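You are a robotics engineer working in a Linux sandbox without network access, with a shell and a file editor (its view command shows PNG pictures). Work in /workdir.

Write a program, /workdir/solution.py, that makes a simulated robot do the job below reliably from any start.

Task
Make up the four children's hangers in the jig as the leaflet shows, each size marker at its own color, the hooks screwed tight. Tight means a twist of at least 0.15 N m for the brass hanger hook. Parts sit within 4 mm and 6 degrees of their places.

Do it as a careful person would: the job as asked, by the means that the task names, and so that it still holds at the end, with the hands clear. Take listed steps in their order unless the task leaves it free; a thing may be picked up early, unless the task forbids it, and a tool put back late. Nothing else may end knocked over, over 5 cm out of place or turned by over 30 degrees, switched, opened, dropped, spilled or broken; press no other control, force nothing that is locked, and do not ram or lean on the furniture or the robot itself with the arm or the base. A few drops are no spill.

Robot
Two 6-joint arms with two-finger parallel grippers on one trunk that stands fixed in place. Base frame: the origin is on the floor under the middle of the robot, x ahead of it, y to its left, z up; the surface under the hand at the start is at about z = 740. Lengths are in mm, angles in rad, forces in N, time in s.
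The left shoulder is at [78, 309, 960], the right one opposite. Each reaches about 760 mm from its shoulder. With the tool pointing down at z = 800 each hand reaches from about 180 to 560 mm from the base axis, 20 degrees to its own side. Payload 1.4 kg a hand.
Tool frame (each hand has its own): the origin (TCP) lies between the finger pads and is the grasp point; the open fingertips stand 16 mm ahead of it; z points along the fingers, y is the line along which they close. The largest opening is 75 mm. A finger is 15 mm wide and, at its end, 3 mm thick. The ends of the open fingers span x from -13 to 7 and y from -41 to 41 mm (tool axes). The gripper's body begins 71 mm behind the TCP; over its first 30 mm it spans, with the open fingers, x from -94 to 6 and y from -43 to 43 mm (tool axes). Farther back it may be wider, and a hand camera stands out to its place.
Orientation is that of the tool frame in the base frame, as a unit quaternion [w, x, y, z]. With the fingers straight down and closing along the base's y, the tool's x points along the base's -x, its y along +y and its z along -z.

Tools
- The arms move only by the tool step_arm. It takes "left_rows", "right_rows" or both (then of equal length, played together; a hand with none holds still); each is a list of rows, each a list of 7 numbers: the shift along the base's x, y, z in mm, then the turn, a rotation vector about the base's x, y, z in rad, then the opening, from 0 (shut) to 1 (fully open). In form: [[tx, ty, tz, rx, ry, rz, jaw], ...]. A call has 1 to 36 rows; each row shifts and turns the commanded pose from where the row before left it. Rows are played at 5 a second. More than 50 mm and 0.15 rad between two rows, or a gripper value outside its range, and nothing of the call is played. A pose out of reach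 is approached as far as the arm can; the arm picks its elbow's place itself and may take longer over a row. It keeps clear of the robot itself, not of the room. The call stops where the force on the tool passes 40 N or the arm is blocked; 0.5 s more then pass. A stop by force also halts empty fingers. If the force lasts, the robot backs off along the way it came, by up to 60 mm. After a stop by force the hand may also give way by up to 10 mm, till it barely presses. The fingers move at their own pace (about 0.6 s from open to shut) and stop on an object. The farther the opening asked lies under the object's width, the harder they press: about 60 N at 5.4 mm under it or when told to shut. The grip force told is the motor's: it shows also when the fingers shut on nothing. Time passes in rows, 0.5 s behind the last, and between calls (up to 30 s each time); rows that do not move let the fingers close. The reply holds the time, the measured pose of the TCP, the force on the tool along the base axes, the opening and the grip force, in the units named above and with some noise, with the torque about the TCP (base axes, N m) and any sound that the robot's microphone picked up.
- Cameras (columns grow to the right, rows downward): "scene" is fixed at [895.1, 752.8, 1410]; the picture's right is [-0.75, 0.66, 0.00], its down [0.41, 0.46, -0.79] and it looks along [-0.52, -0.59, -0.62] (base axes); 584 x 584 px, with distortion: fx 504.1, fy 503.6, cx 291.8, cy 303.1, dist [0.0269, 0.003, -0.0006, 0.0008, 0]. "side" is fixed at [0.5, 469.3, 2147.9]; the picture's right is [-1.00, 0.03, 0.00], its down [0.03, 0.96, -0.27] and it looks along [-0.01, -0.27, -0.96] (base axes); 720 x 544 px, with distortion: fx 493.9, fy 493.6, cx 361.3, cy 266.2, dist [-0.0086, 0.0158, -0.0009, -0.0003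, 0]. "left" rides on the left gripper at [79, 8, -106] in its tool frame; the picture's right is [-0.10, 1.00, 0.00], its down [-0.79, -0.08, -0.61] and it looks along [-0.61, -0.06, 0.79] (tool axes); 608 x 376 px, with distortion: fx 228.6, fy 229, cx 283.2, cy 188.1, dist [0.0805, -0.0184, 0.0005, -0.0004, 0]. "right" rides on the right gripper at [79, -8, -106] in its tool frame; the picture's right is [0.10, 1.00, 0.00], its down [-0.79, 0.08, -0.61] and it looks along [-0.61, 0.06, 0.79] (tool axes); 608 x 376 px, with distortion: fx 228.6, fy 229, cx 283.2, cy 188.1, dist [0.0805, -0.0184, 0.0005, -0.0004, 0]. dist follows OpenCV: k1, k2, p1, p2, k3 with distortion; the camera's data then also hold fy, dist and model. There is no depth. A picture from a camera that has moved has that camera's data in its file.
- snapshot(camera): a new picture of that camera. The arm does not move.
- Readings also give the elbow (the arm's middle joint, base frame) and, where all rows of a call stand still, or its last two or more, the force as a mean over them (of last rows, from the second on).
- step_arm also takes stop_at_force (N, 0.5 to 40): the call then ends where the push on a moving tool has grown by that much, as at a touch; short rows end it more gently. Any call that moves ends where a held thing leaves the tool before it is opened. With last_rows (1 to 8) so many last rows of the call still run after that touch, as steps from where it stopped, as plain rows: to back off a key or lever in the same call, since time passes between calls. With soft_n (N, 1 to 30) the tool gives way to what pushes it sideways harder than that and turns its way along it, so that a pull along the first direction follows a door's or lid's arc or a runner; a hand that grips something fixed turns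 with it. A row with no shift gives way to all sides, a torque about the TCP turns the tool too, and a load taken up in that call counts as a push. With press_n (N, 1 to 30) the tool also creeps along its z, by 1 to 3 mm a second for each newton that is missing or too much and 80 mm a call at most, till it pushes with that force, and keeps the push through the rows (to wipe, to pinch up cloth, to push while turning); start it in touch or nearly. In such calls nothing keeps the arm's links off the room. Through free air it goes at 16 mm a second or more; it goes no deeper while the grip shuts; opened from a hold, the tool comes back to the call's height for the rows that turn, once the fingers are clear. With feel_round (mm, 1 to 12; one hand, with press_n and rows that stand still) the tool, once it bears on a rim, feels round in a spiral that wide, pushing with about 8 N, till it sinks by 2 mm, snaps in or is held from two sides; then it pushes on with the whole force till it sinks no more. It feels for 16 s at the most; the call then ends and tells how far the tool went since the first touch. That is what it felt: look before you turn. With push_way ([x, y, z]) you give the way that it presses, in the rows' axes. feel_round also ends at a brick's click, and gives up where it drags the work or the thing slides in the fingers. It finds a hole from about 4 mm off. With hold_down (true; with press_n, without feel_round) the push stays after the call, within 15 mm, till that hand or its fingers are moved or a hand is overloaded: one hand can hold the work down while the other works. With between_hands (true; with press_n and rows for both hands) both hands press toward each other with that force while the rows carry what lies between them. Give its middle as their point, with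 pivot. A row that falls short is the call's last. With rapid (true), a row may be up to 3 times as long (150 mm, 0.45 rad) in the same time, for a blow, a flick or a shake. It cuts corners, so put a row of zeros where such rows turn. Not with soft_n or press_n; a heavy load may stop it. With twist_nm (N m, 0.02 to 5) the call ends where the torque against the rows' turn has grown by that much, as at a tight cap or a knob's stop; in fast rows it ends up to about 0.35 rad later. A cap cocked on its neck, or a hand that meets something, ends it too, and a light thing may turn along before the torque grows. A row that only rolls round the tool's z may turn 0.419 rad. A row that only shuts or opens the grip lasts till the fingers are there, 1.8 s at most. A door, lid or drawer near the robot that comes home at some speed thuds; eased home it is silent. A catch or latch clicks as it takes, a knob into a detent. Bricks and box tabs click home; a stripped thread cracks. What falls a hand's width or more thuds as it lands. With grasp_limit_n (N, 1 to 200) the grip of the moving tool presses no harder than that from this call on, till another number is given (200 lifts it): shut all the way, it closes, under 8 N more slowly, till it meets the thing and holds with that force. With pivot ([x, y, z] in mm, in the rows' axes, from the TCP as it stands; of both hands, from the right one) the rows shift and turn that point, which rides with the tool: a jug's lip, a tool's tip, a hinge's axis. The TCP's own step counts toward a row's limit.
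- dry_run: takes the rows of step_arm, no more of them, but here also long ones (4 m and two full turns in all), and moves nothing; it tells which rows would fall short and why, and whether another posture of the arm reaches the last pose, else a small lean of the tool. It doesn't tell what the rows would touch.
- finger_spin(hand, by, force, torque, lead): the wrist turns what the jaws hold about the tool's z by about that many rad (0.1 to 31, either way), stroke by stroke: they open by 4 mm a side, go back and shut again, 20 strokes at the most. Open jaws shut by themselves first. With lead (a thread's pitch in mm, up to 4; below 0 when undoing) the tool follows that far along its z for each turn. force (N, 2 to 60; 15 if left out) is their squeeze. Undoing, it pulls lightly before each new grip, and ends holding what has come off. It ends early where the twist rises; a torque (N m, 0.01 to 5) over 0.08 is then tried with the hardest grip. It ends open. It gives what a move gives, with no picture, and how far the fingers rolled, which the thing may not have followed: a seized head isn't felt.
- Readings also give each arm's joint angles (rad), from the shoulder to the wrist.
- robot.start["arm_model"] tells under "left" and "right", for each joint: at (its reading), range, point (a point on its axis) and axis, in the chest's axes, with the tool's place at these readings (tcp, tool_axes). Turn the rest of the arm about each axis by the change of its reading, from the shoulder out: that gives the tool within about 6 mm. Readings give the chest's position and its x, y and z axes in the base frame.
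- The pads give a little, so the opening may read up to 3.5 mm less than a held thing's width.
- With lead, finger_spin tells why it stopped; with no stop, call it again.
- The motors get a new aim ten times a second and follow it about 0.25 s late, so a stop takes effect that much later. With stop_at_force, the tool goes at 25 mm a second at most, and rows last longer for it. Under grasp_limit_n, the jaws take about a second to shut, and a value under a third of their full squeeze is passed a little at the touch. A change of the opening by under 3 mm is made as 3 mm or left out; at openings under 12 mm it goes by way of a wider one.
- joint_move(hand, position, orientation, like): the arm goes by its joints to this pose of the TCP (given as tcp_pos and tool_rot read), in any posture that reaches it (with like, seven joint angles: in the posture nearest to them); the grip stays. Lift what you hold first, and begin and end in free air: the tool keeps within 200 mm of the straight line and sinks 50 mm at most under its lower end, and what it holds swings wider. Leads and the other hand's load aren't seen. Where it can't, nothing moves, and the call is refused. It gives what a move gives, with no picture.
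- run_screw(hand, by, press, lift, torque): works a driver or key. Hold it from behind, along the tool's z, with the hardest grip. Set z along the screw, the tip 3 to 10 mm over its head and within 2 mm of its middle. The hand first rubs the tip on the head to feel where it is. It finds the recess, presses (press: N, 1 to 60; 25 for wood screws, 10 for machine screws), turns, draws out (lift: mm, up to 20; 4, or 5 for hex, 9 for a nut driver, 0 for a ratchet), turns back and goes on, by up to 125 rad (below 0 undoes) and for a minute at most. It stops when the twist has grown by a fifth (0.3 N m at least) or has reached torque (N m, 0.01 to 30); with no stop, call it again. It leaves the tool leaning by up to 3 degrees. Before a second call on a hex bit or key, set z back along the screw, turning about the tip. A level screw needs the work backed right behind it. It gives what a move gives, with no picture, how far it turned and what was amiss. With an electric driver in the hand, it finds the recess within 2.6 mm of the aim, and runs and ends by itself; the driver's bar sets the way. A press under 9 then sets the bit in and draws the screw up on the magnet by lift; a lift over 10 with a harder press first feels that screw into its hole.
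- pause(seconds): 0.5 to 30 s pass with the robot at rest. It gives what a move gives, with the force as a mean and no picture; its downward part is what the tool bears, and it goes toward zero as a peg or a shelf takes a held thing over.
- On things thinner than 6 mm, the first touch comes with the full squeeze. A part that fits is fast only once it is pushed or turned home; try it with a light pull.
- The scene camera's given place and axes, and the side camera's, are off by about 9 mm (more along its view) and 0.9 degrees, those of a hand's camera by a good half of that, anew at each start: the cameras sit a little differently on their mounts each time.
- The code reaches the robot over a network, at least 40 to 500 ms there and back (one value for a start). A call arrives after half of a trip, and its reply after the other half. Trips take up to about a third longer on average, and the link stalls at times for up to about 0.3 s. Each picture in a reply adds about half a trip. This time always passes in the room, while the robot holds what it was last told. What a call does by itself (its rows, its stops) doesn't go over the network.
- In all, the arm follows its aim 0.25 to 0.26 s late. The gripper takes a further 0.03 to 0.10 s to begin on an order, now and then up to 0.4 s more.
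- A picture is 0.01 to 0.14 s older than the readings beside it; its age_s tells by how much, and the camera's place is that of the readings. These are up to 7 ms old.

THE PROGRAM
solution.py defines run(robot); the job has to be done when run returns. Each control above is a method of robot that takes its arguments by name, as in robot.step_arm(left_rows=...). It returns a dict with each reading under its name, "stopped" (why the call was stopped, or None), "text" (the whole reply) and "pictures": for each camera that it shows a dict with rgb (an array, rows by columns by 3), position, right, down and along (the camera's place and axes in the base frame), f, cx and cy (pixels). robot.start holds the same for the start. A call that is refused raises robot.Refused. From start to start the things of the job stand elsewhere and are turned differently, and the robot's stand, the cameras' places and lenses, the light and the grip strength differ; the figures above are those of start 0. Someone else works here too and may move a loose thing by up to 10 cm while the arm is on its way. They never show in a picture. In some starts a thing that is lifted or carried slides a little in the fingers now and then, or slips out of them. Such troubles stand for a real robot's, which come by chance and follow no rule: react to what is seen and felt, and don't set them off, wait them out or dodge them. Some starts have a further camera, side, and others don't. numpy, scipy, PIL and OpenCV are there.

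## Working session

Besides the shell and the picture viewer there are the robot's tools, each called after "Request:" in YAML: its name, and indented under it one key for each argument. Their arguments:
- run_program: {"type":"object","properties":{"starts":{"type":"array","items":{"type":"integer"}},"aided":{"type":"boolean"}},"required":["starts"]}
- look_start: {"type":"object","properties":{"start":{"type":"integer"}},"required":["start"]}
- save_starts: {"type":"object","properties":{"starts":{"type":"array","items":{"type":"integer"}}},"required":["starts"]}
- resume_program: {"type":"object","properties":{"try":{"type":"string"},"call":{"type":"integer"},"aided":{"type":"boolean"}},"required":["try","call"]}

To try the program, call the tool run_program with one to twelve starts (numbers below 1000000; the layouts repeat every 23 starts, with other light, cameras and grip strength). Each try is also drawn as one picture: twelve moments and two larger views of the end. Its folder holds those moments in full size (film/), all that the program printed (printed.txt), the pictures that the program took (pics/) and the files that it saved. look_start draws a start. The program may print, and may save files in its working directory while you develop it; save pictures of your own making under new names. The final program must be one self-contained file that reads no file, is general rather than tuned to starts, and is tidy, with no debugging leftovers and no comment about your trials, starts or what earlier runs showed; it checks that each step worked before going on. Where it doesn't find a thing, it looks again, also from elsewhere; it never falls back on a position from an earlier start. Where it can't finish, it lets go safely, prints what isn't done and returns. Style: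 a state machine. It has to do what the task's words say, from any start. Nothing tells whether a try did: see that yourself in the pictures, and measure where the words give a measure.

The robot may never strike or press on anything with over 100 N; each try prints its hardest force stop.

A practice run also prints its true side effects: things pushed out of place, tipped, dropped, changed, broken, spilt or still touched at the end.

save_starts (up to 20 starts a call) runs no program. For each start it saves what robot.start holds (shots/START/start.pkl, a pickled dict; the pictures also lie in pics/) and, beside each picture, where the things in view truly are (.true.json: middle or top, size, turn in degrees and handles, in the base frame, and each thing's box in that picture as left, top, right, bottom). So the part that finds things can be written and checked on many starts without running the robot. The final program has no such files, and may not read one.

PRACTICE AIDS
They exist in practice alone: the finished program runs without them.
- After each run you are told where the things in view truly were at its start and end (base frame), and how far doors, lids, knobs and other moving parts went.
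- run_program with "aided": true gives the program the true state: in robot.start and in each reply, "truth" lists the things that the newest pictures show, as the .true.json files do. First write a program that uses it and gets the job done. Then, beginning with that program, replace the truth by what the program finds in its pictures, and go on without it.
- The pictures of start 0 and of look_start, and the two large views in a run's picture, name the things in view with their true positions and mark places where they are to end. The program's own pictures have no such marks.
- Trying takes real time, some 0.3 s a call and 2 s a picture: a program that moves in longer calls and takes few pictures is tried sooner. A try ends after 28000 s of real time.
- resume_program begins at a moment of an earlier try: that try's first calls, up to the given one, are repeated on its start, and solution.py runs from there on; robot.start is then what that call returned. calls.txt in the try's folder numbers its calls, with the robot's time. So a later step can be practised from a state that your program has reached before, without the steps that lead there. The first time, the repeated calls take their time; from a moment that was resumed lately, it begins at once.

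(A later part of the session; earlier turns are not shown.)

```bash
cd /workdir; cat src/h_parts.py; cat tmp/d2.py
```

```text
# ======================================================================================
# Finding and measuring parts
# ======================================================================================

FAR_OFF = 680.0  # beyond this x the leaflet may stand, whose drawings look much like parts
BLUR = 0.25  # so many pixels all edges may seem to lie too far out or in
ANY_POSE = np.array([5, 5, 5, 12 * DEG, 12 * DEG, 12 * DEG])
SAME_LEVEL = np.array([5, 5, 0.3, 0.5 * DEG, 0.5 * DEG, 6 * DEG])
WIDE_SPANS = (10, 7, 4, 3, 2, 2)


def fit(shape, frame, views, spread, screens=(), spans=(3, 2.5, 2, 2), axes=np.eye(3)):
    """Lay a shape on the edges in the views; spread is how far it may shift and turn along these axes.

    Gives its pose and the share of its edges that agree, which is None where too little of it shows."""
    total, spread, judged = np.zeros(7), np.r_[spread, BLUR], []
    for span in spans:
        centre = apply(frame, shape.middle)
        basis, sureness, pull, judged = twists_at(centre, axes), np.diag(spread ** -2.0), -total / spread ** 2, []
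        for view in views:
            marks = view.visible(shape, frame, screens)
            if len(marks) >= 8:
                errors, slopes, weights = view.match(marks, span)
                errors, slopes = errors + total[6], np.c_[twist_slopes(marks, slopes) @ basis, np.ones(len(marks))]
                sureness += slopes.T * weights @ slopes / 0.7 ** 2
                pull -= slopes.T * weights @ errors / 0.7 ** 2
                judged.append((errors, weights))
        step = np.linalg.solve(sureness, pull)
        total += step
        frame = shifted(turned_about(frame, centre, turn(axes @ step[3:6])), axes @ step[:3])
    return frame, agreement(*np.hstack(judged)) if judged else None


def best_fit(shape, frame, views, spread, screens, spans):
    """The better of a near and a wide search for a shape's edges."""
    results = [fit(shape, frame, views, spread, screens, some) for some in (spans, WIDE_SPANS)]
    return max(((found, agreed or 0.0) for found, agreed in results), key=lambda result: result[1])


class Hunt:
    """A search by colour and edges for one kind of part in some views."""

    def __init__(self, world, kind, views, but=()):
        self.world, self.kind, self.shape, self.screens = world, kind, SHAPES[kind], world.solids(but)
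        self.maps = {view: world.likeness(view, kind) for view in views}
        self.open = {view: ~view.blind for view in views}
        self.random = np.random.default_rng(0)
        self.rule_out(STRIP, world.fixture("jig"))
        for part in world.standing():
            if part not in but and math.dist(HUES[part.kind], HUES[kind]) < 0.45:
                self.rule_out(*part.solid)

    def rule_out(self, shape, frame):
        for view, free in self.open.items():
            free &= ~view.cover(shape, inverse(view.camera) @ frame, 1)

    def nearest_views(self, point):
        """Up to four views that show the point from near by, and from different sides where there is a choice."""
        around = point + 12 * np.vstack([np.eye(3), -np.eye(3)])
        rest, chosen = [view for view in self.maps if view.locate(around)[1].mean() > 0.6], []
        while rest and len(chosen) < 4:
            chosen.append(min(rest, key=lambda v: norm(v.eye - point) + sum(max(0, 90 - norm(v.eye - c.eye)) for c in chosen)))
            rest.remove(chosen[-1])
        return chosen

    def merit(self, views, positions, rotations, blur):
        """For each trial pose, how much of the shape falls on its colour."""
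        points = positions[:, None] + (self.shape.core - self.shape.middle) @ rotations.transpose(0, 2, 1)
        hits, count = 0.0, 0.0
        for view in views:
            pixels, shown = view.locate(points)
            image = np.dstack([cv2.GaussianBlur(self.maps[view] * self.open[view], (0, 0), blur), np.float32(self.open[view])])
            values = view.sample(image, pixels) * shown[..., None]
            hits, count = hits + values[..., 0].sum(1), count + values[..., 1].sum(1)
        return hits / np.maximum(count, 0.7 * len(self.shape.core) * len(views))

    def climb(self, views, positions, rotations):
        """The best pose to be reached from these trials, and its merit."""
        shift, swing = 4.0, 10 * DEG
        for blur in (2.0, 1.6, 1.2, 0.9, 0.7):
            best = np.argsort(-self.merit(views, positions, rotations, blur))[:12]
            picks = np.r_[best, self.random.choice(best, 350)]
            steps = self.random.normal(size=(len(picks), 6)) * (np.arange(len(picks)) >= len(best))[:, None]
            positions = positions[picks] + steps[:, :3] * shift
            rotations = Rotation.from_rotvec(steps[:, 3:] * swing).as_matrix() @ rotations[picks]
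            shift, swing = 0.6 * shift, 0.65 * swing
        merit = self.merit(views, positions, rotations, 0.5)
        return pose(positions[merit.argmax()], rotations[merit.argmax()]) @ pose(-self.shape.middle), merit.max()

    def trials(self, view, pixels, tilt, count=1500):
        """Poses with about this tilt in which the part might rest and show at these pixels."""
        random = self.random
        angles = np.c_[random.uniform(0, 2 * math.pi, count), random.normal(tilt, 6 * DEG, count), random.normal(0, 8 * DEG, count)]
        rotations = Rotation.from_euler("ZXZ", angles).as_matrix()
        core = (self.shape.core - self.shape.middle) @ rotations.transpose(0, 2, 1)
        raised = np.where(random.random(count) < 0.85, random.uniform(1, 12, count), random.uniform(12, 70, count))
        spot = core[np.arange(count), random.integers(core.shape[1], size=count)] * (0.5 if self.kind in DISCS else 1.0)
        heights = TABLE + raised + spot[:, 2] - core[..., 2].min(1)
        return view.on_level(pixels[random.integers(len(pixels), size=count)], heights) - spot, rotations

    def blobs(self):
        """Patches of the colour over the table that nothing known explains, the likeliest first."""
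        found, usual = [], LOOKS_AS_LARGE_AS[self.kind]
        for view, likeness in self.maps.items():
            count, labels, stats, centres = cv2.connectedComponentsWithStats(np.uint8((likeness > 0.4) & self.open[view]))
            for label, place in zip(range(1, count), view.on_level(centres, TABLE + 12)[1:]):
                sight = place - view.eye
                area = stats[label, cv2.CC_STAT_AREA] * (sight @ view.camera[:3, 2]) ** 3 / norm(sight) / view.focal.prod()
                if 200 < place[0] < 850 and -480 < place[1] < 800 and norm(sight) < 560 and 0.2 * usual < area < 6 * usual:
                    rank = abs(math.log(area / usual)) + norm(sight) / 200 - likeness[labels == label].mean()
                    found.append((rank, view, place, np.argwhere(labels == label)[:, ::-1]))
        return [blob[1:] for blob in sorted(found, key=lambda blob: blob[0])]

    def judge(self, views, frame, spans=(3, 2.5, 2, 2)):
        """A grade from 0 to 1 for how well edges and colours bear a pose out, and the fitted pose."""
        frame, agreed = fit(self.shape, frame, views, ANY_POSE if len(views) > 1 else SAME_LEVEL, self.screens, spans)
        merit = self.merit(views, apply(frame, self.shape.middle)[None], frame[None, :3, :3], 0.5)[0]
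        solids = [(self.shape, frame)]
        rests = self.world.headroom(solids, -5.0) > -5 and (self.world.headroom(solids, 5.0) < 7 or gap(solids, self.screens, 5.0) < 5)
        return rests * (agreed or 0.0) * min(1.0, 0.2 + merit / 0.7), frame

    def measure(self, frame):
        """The best grade and pose near this one; a disc is tried at other tilts too."""
        centre = apply(frame, self.shape.middle)
        views = self.nearest_views(centre)
        if not views:
            return 0.0, frame
        results = [self.judge(views, frame)]
        if self.kind in DISCS and len(views) > 1 and (results[0][0] < 0.8 or tilt_of(frame) > 5 * DEG):
            tilts = (22,) if self.kind == "ring" else (30, 60, 90)
            axes = [np.eye(3)] + [turn(level(k * math.pi / 3) * t * DEG) for t in tilts for k in range(3 if t == 90 else 6)]
            rough = [self.judge(views[:3], pose(centre, rotation), (3, 2)) for rotation in axes]
            results += [self.judge(views, start) for _, start in [rough[0]] + sorted(rough[1:], key=lambda r: -r[0])[:2]]
        return max(results, key=lambda result: result[0] + 0.03 * abs(result[1][2, 2]) * (self.kind in DISCS))

    def find(self, wanted):
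        """Grades and poses of up to so many parts that are not yet known."""
        found, failed = [], []
        for view, place, pixels in self.blobs():
            while sum(grade > SURE for grade, _ in found) < wanted and len(failed) < 6 + 3 * wanted:
                pixels = pixels[self.open[view][pixels[:, 1], pixels[:, 0]]]
                if len(pixels) < 14 or sum(norm(place - other) < 25 for other in failed) > 1:
                    break
                views = [view] + [other for other in self.nearest_views(place) if other is not view][:3]
                tilts = (0,) if self.kind in DISCS else (0, math.pi / 2, -math.pi / 2)
                climbs = [self.climb(views, *self.trials(view, pixels, tilt)) for tilt in tilts]
                enough = max(0.25, 0.75 * max(merit for _, merit in climbs))
                grade, frame = max([(0.0, None)] + [self.measure(frame) for frame, merit in climbs if merit > enough], key=lambda r: r[0])
                if grade < PLAUSIBLE or grade < SURE and frame[0, 3] > FAR_OFF:
                    failed.append(place)
                    break
                found.append((grade, frame))
                self.rule_out(self.shape, frame)
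        return sorted(found, key=lambda result: -result[0])[:wanted]


def home_of(kind):
    return "rack" if kind == "body" else "mat"


def at_rest(world, kind, frame):
    """A pose with what is known of how things rest: a body or a disc that is nearly square on the ground is so."""
    if kind == "body" and tilt_of(frame) < 6 * DEG and abs(frame[2, 3] - world.ground(frame[:3, 3])) < 5:
        return shifted(frame, EZ * (world.ground(frame[:3, 3]) - frame[2, 3]))
    if kind not in DISCS:
        return frame
    if frame[2, 2] < 0:
        frame = frame @ pose(rotation=turn(EX * math.pi))
    height = world.ground(frame[:3, 3]) + SHAPES[kind].high[2]
    if tilt_of(frame) < 9 * DEG and abs(frame[2, 3] - height) < 3.5:
        return pose((*frame[:2, 3], height))
    return frame


def take_stock(world, views, kinds=tuple(COUNTS), near=None):
    """Measure the loose parts in these views (near a point) anew, drop those that are gone, and seek missing ones of these kinds."""
    for kind, total in COUNTS.items():
        for part in world.loose(kind):
            showing = [view for view in views if view.shows_well(*part.solid)]
            if showing and (near is None or norm(part.at - near) < 90):
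                grade, frame = Hunt(world, kind, showing, [part]).measure(part.pose)
                trace("  stock", kind, round(grade, 2), part.at, apply(frame, part.shape.middle) - part.at, round(tilt_of(frame) / DEG))
                if grade < PLAUSIBLE:
                    world.lose(part)
                else:
                    part.grade = grade
                    part.put(at_rest(world, kind, frame))
        own = [part for part in world.parts if part.kind == kind]
        missing = total - (world.sure_of(kind) if kind in kinds else len(own))
        for grade, frame in Hunt(world, kind, views).find(missing) if missing > 0 and views else []:
            own.append(world.add(kind, home_of(kind), at_rest(world, kind, frame), grade))
            trace("  found", kind, round(grade, 2), own[-1].at, round(tilt_of(own[-1].pose) / DEG))
        for part in sorted(own, key=lambda part: -part.grade)[total:]:
            world.parts.remove(part)
from dev import *
def probe(run,n,jn,name,hookpose=None):
    j=job_at(run,jn,name); p=j.part; w=j.world; v=view(run,n); w.learn(v)
    H=Hunt(w,p.kind,[v],[p]); rnd=np.random.default_rng(0)
    pos=p.at+rnd.normal(size=(1500,3))*10; R=Rotation.from_rotvec(rnd.normal(size=(1500,3))*3*DEG).as_matrix()@p.pose[:3,:3]
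    t=time.time(); f,m=H.climb([v],pos,R); f,q=fit(p.shape,f,[v],ANY_POSE,w.solids([p]),(4,3,2,2))
    d=apply(f,p.shape.middle)-p.at
    print(run[4:],n,'q',round(q,2),'d',d,'cam',v.camera[:3,:3].T@d,'dist',round(norm(p.at-v.eye)),'rot',turn_vector(f[:3,:3]@p.pose[:3,:3].T)/DEG,'J',v.joints.round(2).tolist(),'T',gravity_torques(v.hand,v.joints).round(2).tolist(),fmt(v.seen))
    return v,p,f
ims=[]
for a in (('023_start1',1406,1403,'fetch'),('023_start1',1408,1403,'fetch'),('023_start1',755,755,'recover'),('023_start1',771,771,'recover'),('023_start21',1011,1011,'recover'),('022_start10',1097,1097,'recover'),('022_start10',1294,1294,'recover')):
    v,p,f=probe(*a); ims.append(overlay(v,[p.solid],[],1))
print(job_at('023_start1',1403).world.rig.values[17:28]/DEG)
cv2.imwrite('tmp/o.png',np.hstack(ims[2:5]))
```

```bash
cd /workdir; cat src/m_job.py
```

```text
# ======================================================================================
# The job, as a state machine
# ======================================================================================

# Each arm first looks at these y from above, then at (y, yaw, pitch, roll) from many sides.
OVERVIEW = {"left": (520, 380, 230), "right": (-200, -60, 60)}
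TOUR = {"left": [(480, 70, 0, 0), (480, 30, 20, 20), (400, -20, -12, -15), (200, -70, 5, -10), (60, -45, 25, 0),
                 (200, -10, -12, 18), (200, 60, 5, 0), (300, 0, 30, 0)],
        "right": [(120, 75, 10, 0), (100, 40, 25, 15), (-60, 25, -12, -18), (-100, 75, 0, 0), (-100, 0, 25, 0),
                  (-200, -20, -10, 18), (-150, -70, 5, 0), (-80, -40, 20, -15)]}
FIXTURES = {"jig": ("left", (0, 400)), "rack": ("left", (250, 800)), "mat": ("right", (-400, 150))}
LAYERS = ("body", "ring", "size marker", "hook")
PATIENCE = 14


class Job:
    """Each state does one step, checks it, and returns the next state. A Setback leads to the state `recover`."""

    def __init__(self, robot):
        self.robot, self.world = robot, World()
        self.left, self.right = (Arm(robot, hand, self.world) for hand in HANDS)
        self.resume = self.survey
        self.kind = self.slot = self.part = None
        self.attempts, self.given_up, self.inspected = collections.Counter(), set(), set()

    def run(self, state):
        while state:
            try:
                state = state()
            except (Setback, self.robot.Refused) as setback:
                print("Setback: %s." % setback)
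                self.attempts["setbacks"] += 1
                if self.attempts["setbacks"] > 6 * PATIENCE:
                    self.resume = self.finish
                state = self.recover if self.attempts["setbacks"] < 7 * PATIENCE else None

    def tires_of(self, what, patience=PATIENCE):
        self.attempts[what] += 1
        return self.attempts[what] > patience

    def nearer_arm(self, point):
        return self.left if point[1] > 40 else self.right

    def survey(self):
        """Look the table over with both hand cameras, calibrate the arms on the fixtures, and find the parts."""
        if self.tires_of("survey", 3):
            return self.finish
        world, shift = self.world, 25 * (self.attempts["survey"] - 1)
        own, views = [], {hand: [] for hand in HANDS}
        for arm in (self.left, self.right):
            arm.jaws(WIDEST)
            sights = [((420, y), 330, (0, 0, 0)) for y in OVERVIEW[arm.hand]] + [((460, y), 290, angles) for y, *angles in TOUR[arm.hand]]
            for (x, y), distance, angles in sights:
                tool = arm.vantage(np.array([x + shift, y, TABLE]), distance + shift, *np.array(angles) * DEG)
                if tool is not None:
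                    own += [arm.look()] * (arm.jaw > 0)
                    arm.travel(tool)
                    if arm.jaw > 0:
                        own.append(arm.look())
                        arm.shut(20)
                    views[arm.hand].append(arm.look())
            arm.park()
        every = views["left"] + views["right"]
        for view in own:
            world.rig.learn(view, ["fingers"])
        for name, (hand, within) in FIXTURES.items():
            if not (name in world.rig.fixtures or find_fixture(world, name, views[hand][:3], within) or find_fixture(world, name, views[hand][3:], within)):
                raise Setback("the %s is not to be seen" % name)
        for view in every:
            world.learn(view)
        world.white = {hand: table_hue(views[hand]) for hand in HANDS}
        world.rig.refresh(every)
        if not read_patches(world, every):
            raise Setback("the colour patches are not to be seen")
        for view in own:
            world.rig.learn(view, ["fingers"])
        for view in every:
            world.learn(view)
        world.rig.refresh(every)
        for y in RACK_SLOTS:
            world.add("body", "rack", world.fixture("rack") @ pose((0, y, PLATE)))
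        take_stock(world, [view for view in every if min(view.seen.values(), default=0) > 0.4])
        world.mark_bounds(every)
        self.left.margin = self.right.margin = 0.06
        trace("survey", world.patches, world.edge, [{k: round(q, 2) for k, q in view.seen.items()} for view in every[::4]])
        trace(" | ".join("%s %s %d %.2f" % (part.kind, part.at.round(), tilt_of(part.pose) / DEG, part.grade) for part in world.parts))
        self.resume = self.place_jig
        return self.place_jig

    def place_jig(self):
        if self.attempts["jig"] and not find_again(self.left, "jig") and not self.tires_of("jig unseen", 2):
            raise Setback("the jig is not to be seen")
        goal = better_jig_place(self.world)
        if goal is None or self.tires_of("jig", 5):
            self.resume = self.choose
            return self.choose
        draw_jig(self.left, goal)
        return self.place_jig

    def needs(self):
        """What is still to be mounted, as (layer, slot), in the leaflet's order and the far slots first."""
        world = self.world
        for layer in range(len(LAYERS)):
            origin = world.fixture("rack")[:3, 3] if layer == 0 else arm_base("left")
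            for slot in sorted(range(len(SLOTS)), key=lambda k: -norm(slot_poses(world, k)[0][:3, 3] - origin)):
                stack = world.stack(slot)
                if len(stack) <= layer or not stack[layer].done:
                    yield layer, slot

    def choose(self):
        world = self.world
        need = next((need for need in self.needs() if need[1] not in self.given_up), None)
        if need is None:
            return self.inspect
        layer, self.slot = need
        if self.tires_of(need):
            self.given_up.add(self.slot)
            return self.choose
        self.kind = world.patches[self.slot] if layer == 2 else LAYERS[layer]
        trace("==", self.kind, self.slot, self.attempts[need])
        if len(world.stack(self.slot)) > layer:
            self.part = world.stack(self.slot)[layer]
            return self.check
        if layer > 0 and is_askew(world, self.slot, 5.0, 3.5) and not self.tires_of(("askew", self.slot), 3):
            return self.align
        goal = slot_poses(world, self.slot)[0][:3, 3] if layer == 0 else arm_base("left")
        self.part = min(world.loose(self.kind), default=None,
                        key=lambda part: norm(part.at - goal) / 100 + part.trials + 3 * (part.grade < SURE) - 2 * (part is self.part))
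        return self.seek if self.part is None else self.fetch

    def seek(self):
        """Look for a missing part: first where one was last lost, then all over the table."""
        world, random = self.world, np.random.default_rng(self.attempts["seek"])
        self.attempts["seek"] += 1
        places = [np.r_[x, y, TABLE] + np.r_[random.uniform(-40, 40, 2), 0] for x in (370, 590) for y in (-260, -80, 90, 270, 480)]
        if world.last_loss is not None:
            near = np.r_[world.last_loss[:2], TABLE]
            places = [near] + sorted(places, key=lambda place: norm(place - near))
        known, world.fallen = world.sure_of(self.kind), False
        for count, place in enumerate(places):
            if count == 1:
                find_again(self.nearer_arm(world.fixture(home_of(self.kind))[:3, 3]), home_of(self.kind))
            take_stock(world, look_round(self.nearer_arm(place), place, 270.0, (-45, 0, 45)), [self.kind], place)
            if world.sure_of(self.kind) > known:
                break
        return self.choose

    def fetch(self):
        """Get the part into the left hand as it is to be mounted, or else bring it a step nearer to that."""
        world, part, slot, left, right = self.world, self.part, self.slot, self.left, self.right
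        handy = upright(part) and norm((part.at - arm_base("left"))[:2]) < 530
        take_stock(world, look_round(left if handy else self.nearer_arm(part.at), part.at), [part.kind], part.at)
        if part not in world.parts:
            return self.choose
        if upright(part):
            grip = best_grip(left, part, mounting_grips(part.kind), lambda g: mounting_pose(left, part.kind, g.hold, slot) is not None)
            if grip:
                pick(left, part, grip)
                return self.mount
        grip = best_grip(right, part, offering_grips(part.kind), lambda g: meeting(right, left, part.kind, g.hold, slot) is not None)
        if grip:
            pick(right, part, grip)
            return self.pass_on
        if carry(part, self.nearer_arm(part.at)):
            part.trials += self.tires_of(("carry", self.kind, slot), 1)
            return self.choose
        return self.make_room

    def make_room(self):
        """The part cannot be taken where it is: draw it nearer, carry a neighbour off, or shove it clear."""
        part, arm = self.part, self.nearer_arm(self.part.at)
        others = [(gap([other.solid], [part.solid], 45.0), other) for other in self.world.loose() if other is not part and other.kind != "body"]
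        neighbours = [other for room, other in sorted(others, key=lambda pair: pair[0]) if room < 45]
        if part.kind == "hook" and rake(arm, part) or any(carry(other, arm) for other in neighbours):
            return self.choose
        if part.kind in DISCS and any(shove(hand, part) for hand in either_arm(arm)):
            return self.choose
        raise Setback("there is no way to take the %s" % part.kind)

    def pass_on(self):
        plan = meeting(self.right, self.left, self.kind, self.right.hold, self.slot)
        if plan is None:
            raise Setback("the %s cannot be passed on as it is held" % self.kind)
        hand_over(self.right, self.left, *plan)
        return self.mount

    def mount(self):
        self.left.make_way(slot_poses(self.world, self.slot)[0][:3, 3])
        {"body": seat_body, "hook": start_hook}.get(self.kind, thread_disc)(self.left, self.slot)
        self.part.grade = 1.0
        return self.screw if self.kind == "hook" else self.check

    def screw(self):
        screw_hook(self.left, self.slot)
        return self.check

    def check(self):
        """Look at the part just mounted. One that is not home counts as loose again; a hook is screwed on."""
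        world, part, slot = self.world, self.part, self.slot
        views = look_at_hanger(self.left, slot, (-55, 0, 55) if part.kind in ("body", "hook") else (-45, 45))
        if part.kind == "body":
            seen = measure_hanger(world, slot, views) > 0.35
            part.done = seen and (len(world.stack(slot)) > 1 or not is_askew(world, slot, 2.5 + 0.4 * part.trials, 4.0))
        else:
            measure_on_stud(world, part, views)
            measure_hanger(world, slot, views, IN_SLOT / 2)
            height = measure_on_stud(world, part, views)
            seen = height is not None
            part.done = seen and height < 2.5 and (part.tight or part.kind != "hook")
        if not seen:
            for gone in world.stack(slot)[world.stack(slot).index(part):]:
                world.lose(gone)
            return self.seek
        if not part.done and part.kind == "hook":
            return self.screw
        if not part.done:
            part.slot, part.trials = None, part.trials + 1
        return self.choose

    def align(self):
        self.part = None
        straighten(self.left, self.slot)
        measure_hanger(self.world, self.slot, look_at_hanger(self.left, self.slot))
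        return self.choose

    def inspect(self):
        """Look at each finished hanger once more, and have one straightened that has shifted in its slot."""
        world = self.world
        for self.slot in set(range(len(SLOTS))) - self.given_up - self.inspected:
            if measure_hanger(world, self.slot, look_at_hanger(self.left, self.slot)) < 0.35:
                world.stack(self.slot)[0].done = False
                return self.choose
            if is_askew(world, self.slot, 2.2, 3.0) and not self.tires_of(("inspect", self.slot), 3):
                return self.align
            self.inspected.add(self.slot)
        return self.finish

    def free_hands(self):
        """Put down what is held, open what is shut on something, and lift the hands."""
        for arm in sorted((self.right, self.left), key=lambda arm: arm.held is not None):
            if arm.held and not self.tires_of(("put down", self.attempts["setbacks"] // 3), 2):
                back_off(arm, 25.0)
                set_down(arm)
            if arm.held:
                put_down_anyhow(arm)
            if arm.jaw == 0:
                arm.jaws(arm.opening + 16)
            if arm.tool[2, 3] < TABLE + 130 or arm.clearance(arm.tool, self.world.solids(), enough=25.0) < 25:
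                back_off(arm, max(HOVER, TABLE + 135 - arm.tool[2, 3]))

    def recover(self):
        if self.part:
            self.part.trials += 1
        self.free_hands()
        if self.resume != self.choose:
            return self.resume
        find_again(self.left, "jig")
        return self.seek if self.world.fallen else self.choose

    def finish(self):
        self.resume = self.finish
        self.free_hands()
        self.right.park()
        self.left.park()

    def report(self):
        if not self.world.patches:
            return print("Not done: the jig, the rack and the mat were not all found, so nothing was mounted.")
        for layer, slot in self.needs():
            print("Not done: the %s at the %s patch." % (LAYERS[layer], self.world.patches[slot]))
        crooked = [slot for slot in self.inspected if is_askew(self.world, slot, 4.0, 6.0)]
        for slot in crooked:
            print("Not done: the hanger at the %s patch does not sit straight." % self.world.patches[slot])
        if not any(self.needs()) and not crooked:
            print("All four hangers are made up.")


def run(robot):
    job = Job(robot)
    job.run(job.survey)
    job.report()
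```

```bash
cd /workdir; cat src/e_rig.py; cat src/g_world.py
```

```text
# ======================================================================================
# Calibration: the arms' errors and the fixtures' places, from the hand cameras' pictures
# ======================================================================================

class View(Picture):
    """A hand camera's picture together with the state of its arm."""

    numbers = itertools.count()

    def __init__(self, data, hand, opening, load=None):
        super().__init__(data)
        self.hand, self.opening, self.load = hand, opening, load
        self.joints = backward(hand, self.told @ inverse(MOUNT[hand]))
        self.tool = self.told @ inverse(MOUNT[hand])
        self.number, self.give = next(View.numbers), np.zeros(6)
        self.seen = {}

    def fingers(self):
        return [(FINGERS[k], self.tool @ pose(EY * k * self.opening / 2)) for k in (-1, 1)]

    def mask_gripper(self, grow, fingers=True, load=True):
        back = inverse(self.camera)
        self.blind = self.cover(PALM, back @ self.tool, grow)
        for shape, place in self.fingers() if fingers else []:
            self.blind |= self.cover(shape, back @ place, grow)
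        if load and self.load:
            self.blind |= self.cover(self.load[0], back @ self.tool @ self.load[1], grow + 3)


class Rig:
    """A Gaussian belief about each arm (joint offsets, sag, play, camera mount) and the fixtures (x, y, yaw)."""

    USUAL = np.r_[[0.0] * 6, np.array([0.06, 0.33, 0.65, 0.3, 0.1]) * DEG, [0.0] * 6]
    ARM = np.r_[np.array([1.2, 1.2, 1.6, 1.8, 1.6, 3.0, 0.04, 0.2, 0.25, 0.5, 0.12]) * DEG, [3.8] * 3, [0.3 * DEG] * 3]
    GIVE = np.array([0.07, 0.07, 0.07, 0.09, 0.09, 0.15]) * DEG
    PLACE = np.array([20.0, 20.0, 5 * DEG])
    PIXEL = 0.8

    def __init__(self):
        size = len(self.ARM)
        self.index = {hand: np.arange(size) + k * size for k, hand in enumerate(HANDS)}
        self.usual, self.spread = np.tile(self.USUAL, 2), np.tile(self.ARM, 2)
        self.values, self.sureness = self.usual, np.diag(self.spread ** -2.0)
        self.fixtures, self.shapes, self.lessons = {}, {}, {}
        self.give = {hand: np.zeros(6) for hand in HANDS}

    def copy(self):
        twin = copy.copy(self)
        vars(twin).update({name: value.copy() for name, value in vars(self).items()})
        return twin

    def place(self, name, shape, guess, spread=PLACE):
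        """Begin a new belief about where a fixture stands."""
        self.fixtures[name], self.shapes[name] = np.arange(3) + len(self.values), shape
        self.usual, self.spread, self.values = np.r_[self.usual, guess], np.r_[self.spread, spread], np.r_[self.values, guess]
        self.solve()

    def pose_of(self, name, values=None):
        x, y, yaw = (self.values if values is None else values)[self.fixtures[name]]
        return flat_pose(x, y, TABLE, yaw)

    @staticmethod
    def bends(hand, joints):
        """How much each of an arm's eleven error terms bends each joint."""
        torques = gravity_torques(hand, joints)
        return np.c_[np.eye(6), np.diag(torques)[:, 1:5], np.eye(6)[5] * np.clip(torques[5] / 0.05, -1, 1)]

    def joint_errors(self, hand, joints):
        return self.bends(hand, joints) @ self.values[self.index[hand][:11]] + self.give[hand]

    def true_tool(self, hand, read):
        joints = backward(hand, read)
        return read if joints is None else forward(hand, joints + self.joint_errors(hand, joints))[0]

    def read_joints(self, hand, tool):
        """The joint readings at which the tool truly has this pose; None if there are none."""
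        joints = backward(hand, tool)
        if joints is None:
            return None
        return joints - self.joint_errors(hand, joints - self.joint_errors(hand, joints))

    def mount(self, hand, values=None):
        return nudge(MOUNT[hand], (self.values if values is None else values)[self.index[hand][11:]])

    def set_view(self, view, values):
        """Put the view where these values say; gives the twists of its tool and of its camera alone, per value."""
        own, bends = self.index[view.hand], self.bends(view.hand, view.joints)
        view.tool, points, axes = forward(view.hand, view.joints + bends @ values[own[:11]] + view.give)
        view.camera = view.tool @ self.mount(view.hand, values)
        arm, mount = np.zeros((2, 6, len(values) + 6))
        arm[:, -6:] = twist_about(points, axes).T
        arm[:, own[:11]] = arm[:, -6:] @ bends
        mount[:, own[11:]] = twists_at(view.eye, view.camera[:3, :3])
        return arm, mount

    def refresh(self, views):
        for view in views:
            self.set_view(view, self.values)

    def targets(self, view, values, names, screens):
        """For each name: its marks in this view, and their twist against the camera per value."""
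        arm, mount = self.set_view(view, values)
        result = {}
        for name in names:
            if name == "fingers":
                pair = view.fingers()
                result[name] = Marks.join([view.visible(*pair[k], [pair[1 - k]]) for k in (0, 1)]), -mount
            else:
                frame, own = self.pose_of(name, values), np.zeros_like(arm)
                own[:, self.fixtures[name]] = twists_at(frame[:3, 3])[:, [0, 1, 5]]
                others = [(self.shapes[n], self.pose_of(n, values)) for n in self.fixtures if n != name]
                result[name] = view.visible(self.shapes[name], frame, others + screens(self, values)), own - arm - mount
        return {name: pair for name, pair in result.items() if len(pair[0]) >= 25}

    def solve(self):
        """Weigh all lessons together; one that is at odds with the rest counts for less."""
        size = len(self.values)
        lessons = [(np.pad(rows, ((0, 0), (0, size - rows.shape[1]))), sides) for rows, sides in self.lessons.values()]
        for strictness in (0.0, 0.05, 0.3, 0.3):
            self.sureness, evidence = np.diag(self.spread ** -2.0), self.usual / self.spread ** 2
            for rows, sides in lessons:
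                weight = 1 / (1 + strictness * np.mean((rows @ self.values - sides) ** 2)) ** 1.5
                self.sureness += weight * rows.T @ rows
                evidence += weight * rows.T @ sides
            self.values = np.linalg.solve(self.sureness, evidence)

    def search(self, view, names, screens, state, spread, random):
        """Where the belief is vague, move the state to the best of many trial alignments."""
        for name in names:
            view.give = state[-6:]
            target = self.targets(view, state[:-6], [name], screens).get(name)
            if target is None:
                continue
            marks, twists = target
            marks = marks[marks.tint.any(1)]
            marks = marks[::max(1, len(marks) // 90)]
            cover = twists @ spread @ twists.T
            trials = random.multivariate_normal(np.zeros(6), cover, 1200, method="eigh")
            moves = view.project(marks.at + trials[:40, None, :3] + np.cross(trials[:40, None, 3:], marks.at)) - view.project(marks.at)
            doubt = math.sqrt(np.mean(moves ** 2)) if len(marks) > 15 else 0.0
            if doubt < 1.2:
                continue
            width, best, scale = float(np.clip(0.5 * doubt, 2, 10)), np.zeros((1, 6)), 1.0
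            for _ in range(5):
                tried = np.vstack([best, best[random.integers(len(best), size=len(trials))] + trials * scale])
                merit = view.contrast(marks, tried, width)
                best = tried[np.argsort(-merit)[:10]]
                trials = random.permutation(trials)[:500]
                width, scale = max(1.5, 0.62 * width), 0.55 * scale
            if merit.max() > 0.3:
                gain = spread @ twists.T @ np.linalg.inv(cover + 1e-9 * np.diag(np.diag(cover)))
                state = state + gain @ best[0]
                spread = spread - 0.97 * gain @ twists @ spread
        return state

    def align(self, view, names, screens, state, prior):
        """Lay the fixtures on the view's edges. Gives a merit, how well each agrees, and equations for the state."""
        mean, seen = np.r_[self.values, np.zeros(6)], {}
        for span in (4, 3, 2.5, 2, 2):
            view.give = state[-6:]
            rows, sides, merit, seen = [np.zeros((0, len(mean)))], [np.zeros(0)], 0.0, {}
            for name, (marks, twists) in self.targets(view, state[:-6], names, screens).items():
                errors, slopes, weights = view.match(marks, span)
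                seen[name] = agreement(errors, weights)
                merit += seen[name] * math.sqrt(len(marks))
                if span > 2 or seen[name] > 0.38:
                    roots = np.sqrt(weights / (1 + weights.sum() / 150)) / self.PIXEL
                    q, r = np.linalg.qr(twist_slopes(marks, slopes) * roots[:, None])
                    rows.append(r @ twists)
                    sides.append(rows[-1] @ state - q.T @ (errors * roots))
            rows, sides = np.vstack(rows), np.concatenate(sides)
            state = np.linalg.solve(prior + rows.T @ rows, prior @ mean + rows.T @ sides)
        return merit, seen, rows, sides

    def learn(self, view, names, screens=lambda rig, values: []):
        """Align the view with these fixtures and keep what it shows. view.seen tells how well each agreed."""
        starts = [] if view.number not in self.lessons else [np.r_[self.values, view.give]]
        self.lessons.pop(view.number, None)
        self.solve()
        mean, random, results = np.r_[self.values, np.zeros(6)], np.random.default_rng(view.number), []
        self.set_view(view, self.values)
        view.mask_gripper(4, "fingers" not in names)
        for doubt in (1.3, 1.3, 2.0, 3.0):
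            prior = np.pad(self.sureness / doubt ** 2, (0, 6))
            prior[-6:, -6:] = np.diag((2 * doubt * self.GIVE) ** -2.0)
            state = starts.pop() if starts else self.search(view, random.permutation(names), screens, mean, np.linalg.inv(prior), random)
            results.append(self.align(view, names, screens, state, prior))
            if min(results[-1][1].values(), default=1) > 0.52:
                break
        _, view.seen, rows, sides = max(results, key=lambda result: result[0])
        play = rows[:, -6:] * self.GIVE
        whiten = np.linalg.inv(np.linalg.cholesky(np.eye(len(rows)) + play @ play.T))
        if len(rows):
            self.lessons[view.number] = whiten @ rows[:, :-6], whiten @ sides
            self.solve()
        view.give = self.GIVE * (play.T @ whiten.T @ whiten @ (sides - rows[:, :-6] @ self.values))
        self.give[view.hand] = view.give
        self.set_view(view, self.values)
        view.mask_gripper(3)


# ======================================================================================
# What is known of the work place
# ======================================================================================

# Grades, from 0 to 1, for how well the pictures bear a part out.
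PLAUSIBLE, SURE = 0.42, 0.62


class Part:
    """A thing of the job. Its pose is kept against a fixture, so that it moves with what is learnt of that."""

    def __init__(self, kind, rig, anchor, frame, grade):
        self.kind, self.shape, self.rig = kind, SHAPES[kind], rig
        self.grade, self.slot, self.trials = grade, None, 0
        self.done = self.tight = False
        self.put(frame, anchor)

    def put(self, frame, anchor=None):
        self.anchor = anchor or self.anchor
        self.local = inverse(self.rig.pose_of(self.anchor)) @ frame

    @property
    def pose(self):
        return self.rig.pose_of(self.anchor) @ self.local

    @property
    def at(self):
        return apply(self.pose, self.shape.middle)

    @property
    def solid(self):
        return self.shape, self.pose


class World:
    def __init__(self):
        self.rig = Rig()
        self.arms, self.white = {}, {}
        self.parts, self.patches = [], []
        self.keep_out = [(Shape([box(150, 900, -700, 900, 0, 125, None, 60)]), pose(EZ * TABLE))]
        self.edge, self.last_loss, self.fallen = None, None, False

    def fixture(self, name):
        return self.rig.pose_of(name)

    def add(self, kind, anchor, frame, grade=0.0):
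        self.parts.append(Part(kind, self.rig, anchor, frame, grade))
        return self.parts[-1]

    def standing(self):
        """The parts that no hand holds."""
        held = [arm.held for arm in self.arms.values()]
        return [part for part in self.parts if part not in held]

    def loose(self, kind=None):
        return [part for part in self.standing() if part.slot is None and kind in (None, part.kind)]

    def stack(self, slot):
        """The parts of one hanger, from the body up."""
        return sorted([part for part in self.standing() if part.slot == slot], key=lambda part: part.at[2])

    def lose(self, part):
        self.parts.remove(part)
        if part.grade > SURE:
            self.last_loss = part.at

    def sure_of(self, kind):
        return sum(part.kind == kind and part.grade > SURE for part in self.parts)

    def footprint(self, name, spacing=10.0):
        low, high = SHAPES[name].low, SHAPES[name].high
        return apply(self.fixture(name), Marks.rectangle(low[0], high[0], low[1], high[1], 0, "any", spacing).at)

    def mark_bounds(self, views):
        """The table's near edge, and a bound on the right beyond which a wall may stand."""
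        rims = np.vstack([self.footprint(name) for name in ("rack", "mat")])
        self.edge = table_edge(views, rims[:, 0].min())
        wall = min([self.fixture("mat")[1, 3] - 335] + [part.at[1] - 75 for part in self.parts])
        self.keep_out = [(Shape([box(150, 900, wall - 100, wall, 0, 600, None, 200)]), pose(EZ * TABLE))]

    def solids(self, but=()):
        solids = [(PEGS_ALONE if name == "mat" else SHAPES[name], self.fixture(name)) for name in self.rig.fixtures if name not in but]
        return solids + [part.solid for part in self.standing() if part not in but]

    def obstacles(self, arm, but=()):
        others = [solid for other in self.arms.values() if other is not arm and other not in but for solid in other.solids()]
        return self.keep_out + self.solids(but) + others

    def screens(self, rig, values):
        """The hanger bodies, which hide much of the fixtures; until they are found, they are taken to be in the rack."""
        bodies = [rig.pose_of(part.anchor, values) @ part.local for part in self.standing() if part.kind == "body"]
        if not self.parts and "rack" in rig.fixtures:
            bodies = [rig.pose_of("rack", values) @ pose((0, y, PLATE)) for y in RACK_SLOTS]
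        return [(SHAPES["body"], frame) for frame in bodies]

    def learn(self, view):
        self.rig.learn(view, list(self.rig.fixtures), self.screens)

    def ground(self, points, rim=0.0):
        """The height of the table, or of a fixture's plate, under points; plates count as wider by `rim`."""
        heights = np.full(np.shape(points)[:-1], TABLE)
        for name in self.rig.fixtures:
            over = (np.abs(apply(inverse(self.fixture(name)), points)[..., :2]) < SHAPES[name].high[:2] + rim).all(-1)
            heights = np.where(over, TABLE + (JIG_PLATE if name == "jig" else PLATE), heights)
        return heights

    def headroom(self, solids, rim=1.5):
        """How high above the ground the lowest of these solids is."""
        points = np.vstack([apply(frame, shape.points) for shape, frame in solids])
        points = points[points[:, 2] < points[:, 2].min() + JIG_PLATE]
        return float((points[:, 2] - self.ground(points, rim)).min())

    def likeness(self, view, kind):
        """For each pixel, from 0 to 1, how much its colour is that of this kind of part."""
        chroma = view.chroma - self.white[view.hand]
        shares, misses = [], []
        for ground in GROUND_HUES:
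            way, rest = np.float32(HUES[kind]) - ground, chroma - ground
            shares.append(rest @ way / (way @ way))
            misses.append(np.abs(rest @ unit((way[1], -way[0]))))
        share = np.minimum(*shares)
        return np.float32(np.clip((share - 0.3) / 0.35, 0, 1) * np.clip((0.12 + 0.13 * share - np.minimum(*misses)) / 0.1, 0, 1))


# ======================================================================================
# Finding the fixtures
# ======================================================================================

def ground_map(view, image, z, xs, ys):
    """An image of the view laid out on a level at height z, and where the view shows that level."""
    points = np.stack(np.broadcast_arrays(xs[:, None], ys[None, :], float(z)), -1)
    pixels, shown = view.locate(points)
    return view.sample(image, pixels), shown


def table_hue(views):
    """The colour cast of a camera, read from the bare table."""
    hues = []
    for view in views:
        image = np.dstack([view.chroma, view.smooth.mean(2)])
        values, shown = ground_map(view, image, TABLE, np.arange(330, 640, 6), np.arange(-400, 750, 6))
        values = values[shown]
        hues.append(values[values[:, 2] > np.median(values[:, 2]), :2])
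    return np.median(np.vstack(hues), 0)


def table_edge(views, farthest):
    """The x at which the table begins: where the floor gives way to it, at the latest under the fixtures."""
    xs, ys = np.arange(140, farthest + 9, 3.0), np.arange(-150, 520, 10.0)
    rises, counts = 0.0, 0.5
    for view in views:
        bright, shown = ground_map(view, np.log(view.smooth.mean(2) + 8), TABLE, xs, ys)
        shown = shown[6:] & shown[:-6]
        rises, counts = rises + np.clip(bright[6:] - bright[:-6], -0.2, 0.8) * shown, counts + shown
    merit = (rises / counts).mean(1)
    return xs[3:-3][merit > 0.85 * merit.max()].max() if merit.max() > 0.2 else farthest


def scan_plate(view, name, count):
    """Likely places (merit, x, y, yaw) of a fixture's plate in a picture."""
    step, shape = 4.0, SHAPES[name]
    xs, ys = np.arange(80, 880, step), np.arange(-560, 860, step)
    colours, shown = ground_map(view, np.log(view.smooth + 8), TABLE + PLATE, xs, ys)
    green = cv2.blur(colours @ np.float32([-0.5, 1, -0.5]), (3, 3))
    dark = -cv2.blur(colours.mean(2), (3, 3))
    layers = np.stack([green / 0.12, dark / 0.6] if name != "jig" else [dark / 0.6, (dark - 5 * green) / 0.6])
    rim = Marks.rectangle(shape.low[0], shape.high[0], shape.low[1], shape.high[1], 0, "any", 24)
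    edge, found = 48, []
    size = len(xs) - 2 * edge, len(ys) - 2 * edge
    for yaw in np.arange(0, 180, 5) * DEG:
        merit = np.zeros(size, np.float32)
        for at, out in zip(rim.at, rim.out):
            probes = [np.round((turn(EZ * yaw) @ (at + out * k))[:2] / step).astype(int) + edge for k in (-10, 10)]
            inner, outer = (np.s_[..., i:i + size[0], j:j + size[1]] for i, j in probes)
            merit += np.clip((layers[inner] - layers[outer]).min(0), -0.3, 1) * (shown[inner] & shown[outer])
        i, j = np.unravel_index(merit.argmax(), size)
        found.append((merit[i, j] / len(rim), xs[i + edge], ys[j + edge], wrap(yaw, math.pi)))
    best = []
    for place in sorted(found, reverse=True):
        if all(math.dist(place[1:3], other[1:3]) > 40 or abs(wrap(place[3] - other[3], math.pi)) > 15 * DEG for other in best):
            best.append(place)
    return best[:count]


def find_fixture(world, name, views, within):
    """Try the likeliest places of a fixture on these views and keep the one that agrees best.

    One that was known before is first tried near its old place, and is taken not to have been turned round."""
    shape = world.rig.shapes.get(name, PLAIN_JIG if name == "jig" else SHAPES[name])
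    places = [(place, view) for view in views for place in scan_plate(view, name, 3) if within[0] < place[2] < within[1]]
    if name in world.rig.fixtures:
        old = world.rig.values[world.rig.fixtures[name]]
        places = [((1.0, *old), view) for view in views[:1]] + [((*p[:3], old[2] + wrap(p[3] - old[2], math.pi)), view) for p, view in places]
    best, tried = (0.0, None, None), []
    for (_, x, y, yaw), source in sorted(places, key=lambda pair: -pair[0][0]):
        if len(tried) >= 5 or best[0] > 0.6 or any(math.dist((x, y), t[:2]) < 25 and abs(wrap(yaw - t[2], math.pi)) < 8 * DEG for t in tried):
            continue
        tried.append((x, y, yaw))
        trial, copies = world.rig.copy(), [copy.copy(view) for view in sorted(views, key=lambda v: v is not source)]
        trial.place(name, shape, (x, y, yaw))
        for view in copies:
            trial.learn(view, list(trial.fixtures), world.screens)
        seen = [view.seen[name] for view in copies if name in view.seen]
        merit = sum(seen) / (len(seen) + 0.3)
        if merit > best[0]:
            best = merit, trial.values[trial.fixtures[name]], source
    if best[0] < 0.35:
        return False
    world.rig.place(name, shape, best[1])
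    for view in sorted(views, key=lambda v: v is not best[2]):
        world.learn(view)
    return True


def read_patches(world, views):
    """Find the jig's strip, and which colour lies at each slot. Tells whether that is plain to see."""
    spots = np.array([[[(k * (x + dx), k * -57, JIG_PLATE) for dx in range(-20, 21, 8)] for x in SLOTS] for k in (1, -1)])
    votes = np.zeros((2, 4, 4))
    for view in views:
        pixels, shown = view.locate(apply(world.fixture("jig"), spots.reshape(8, -1, 3)))
        for k, colour in enumerate(COLOURS):
            votes[..., k] += (view.sample(world.likeness(view, colour), pixels) * shown).mean(1).reshape(2, 4)
    readings = [(votes[side, range(4), order], side, order) for side in (0, 1) for order in itertools.permutations(range(4))]
    support, side, order = max(readings, key=lambda reading: reading[0].sum())
    if support.min() < 0.5:
        return False
    world.patches = [COLOURS[k] for k in order]
    world.rig.place("jig", SHAPES["jig"], world.rig.values[world.rig.fixtures["jig"]] + (0, 0, side * math.pi))
    return True
```

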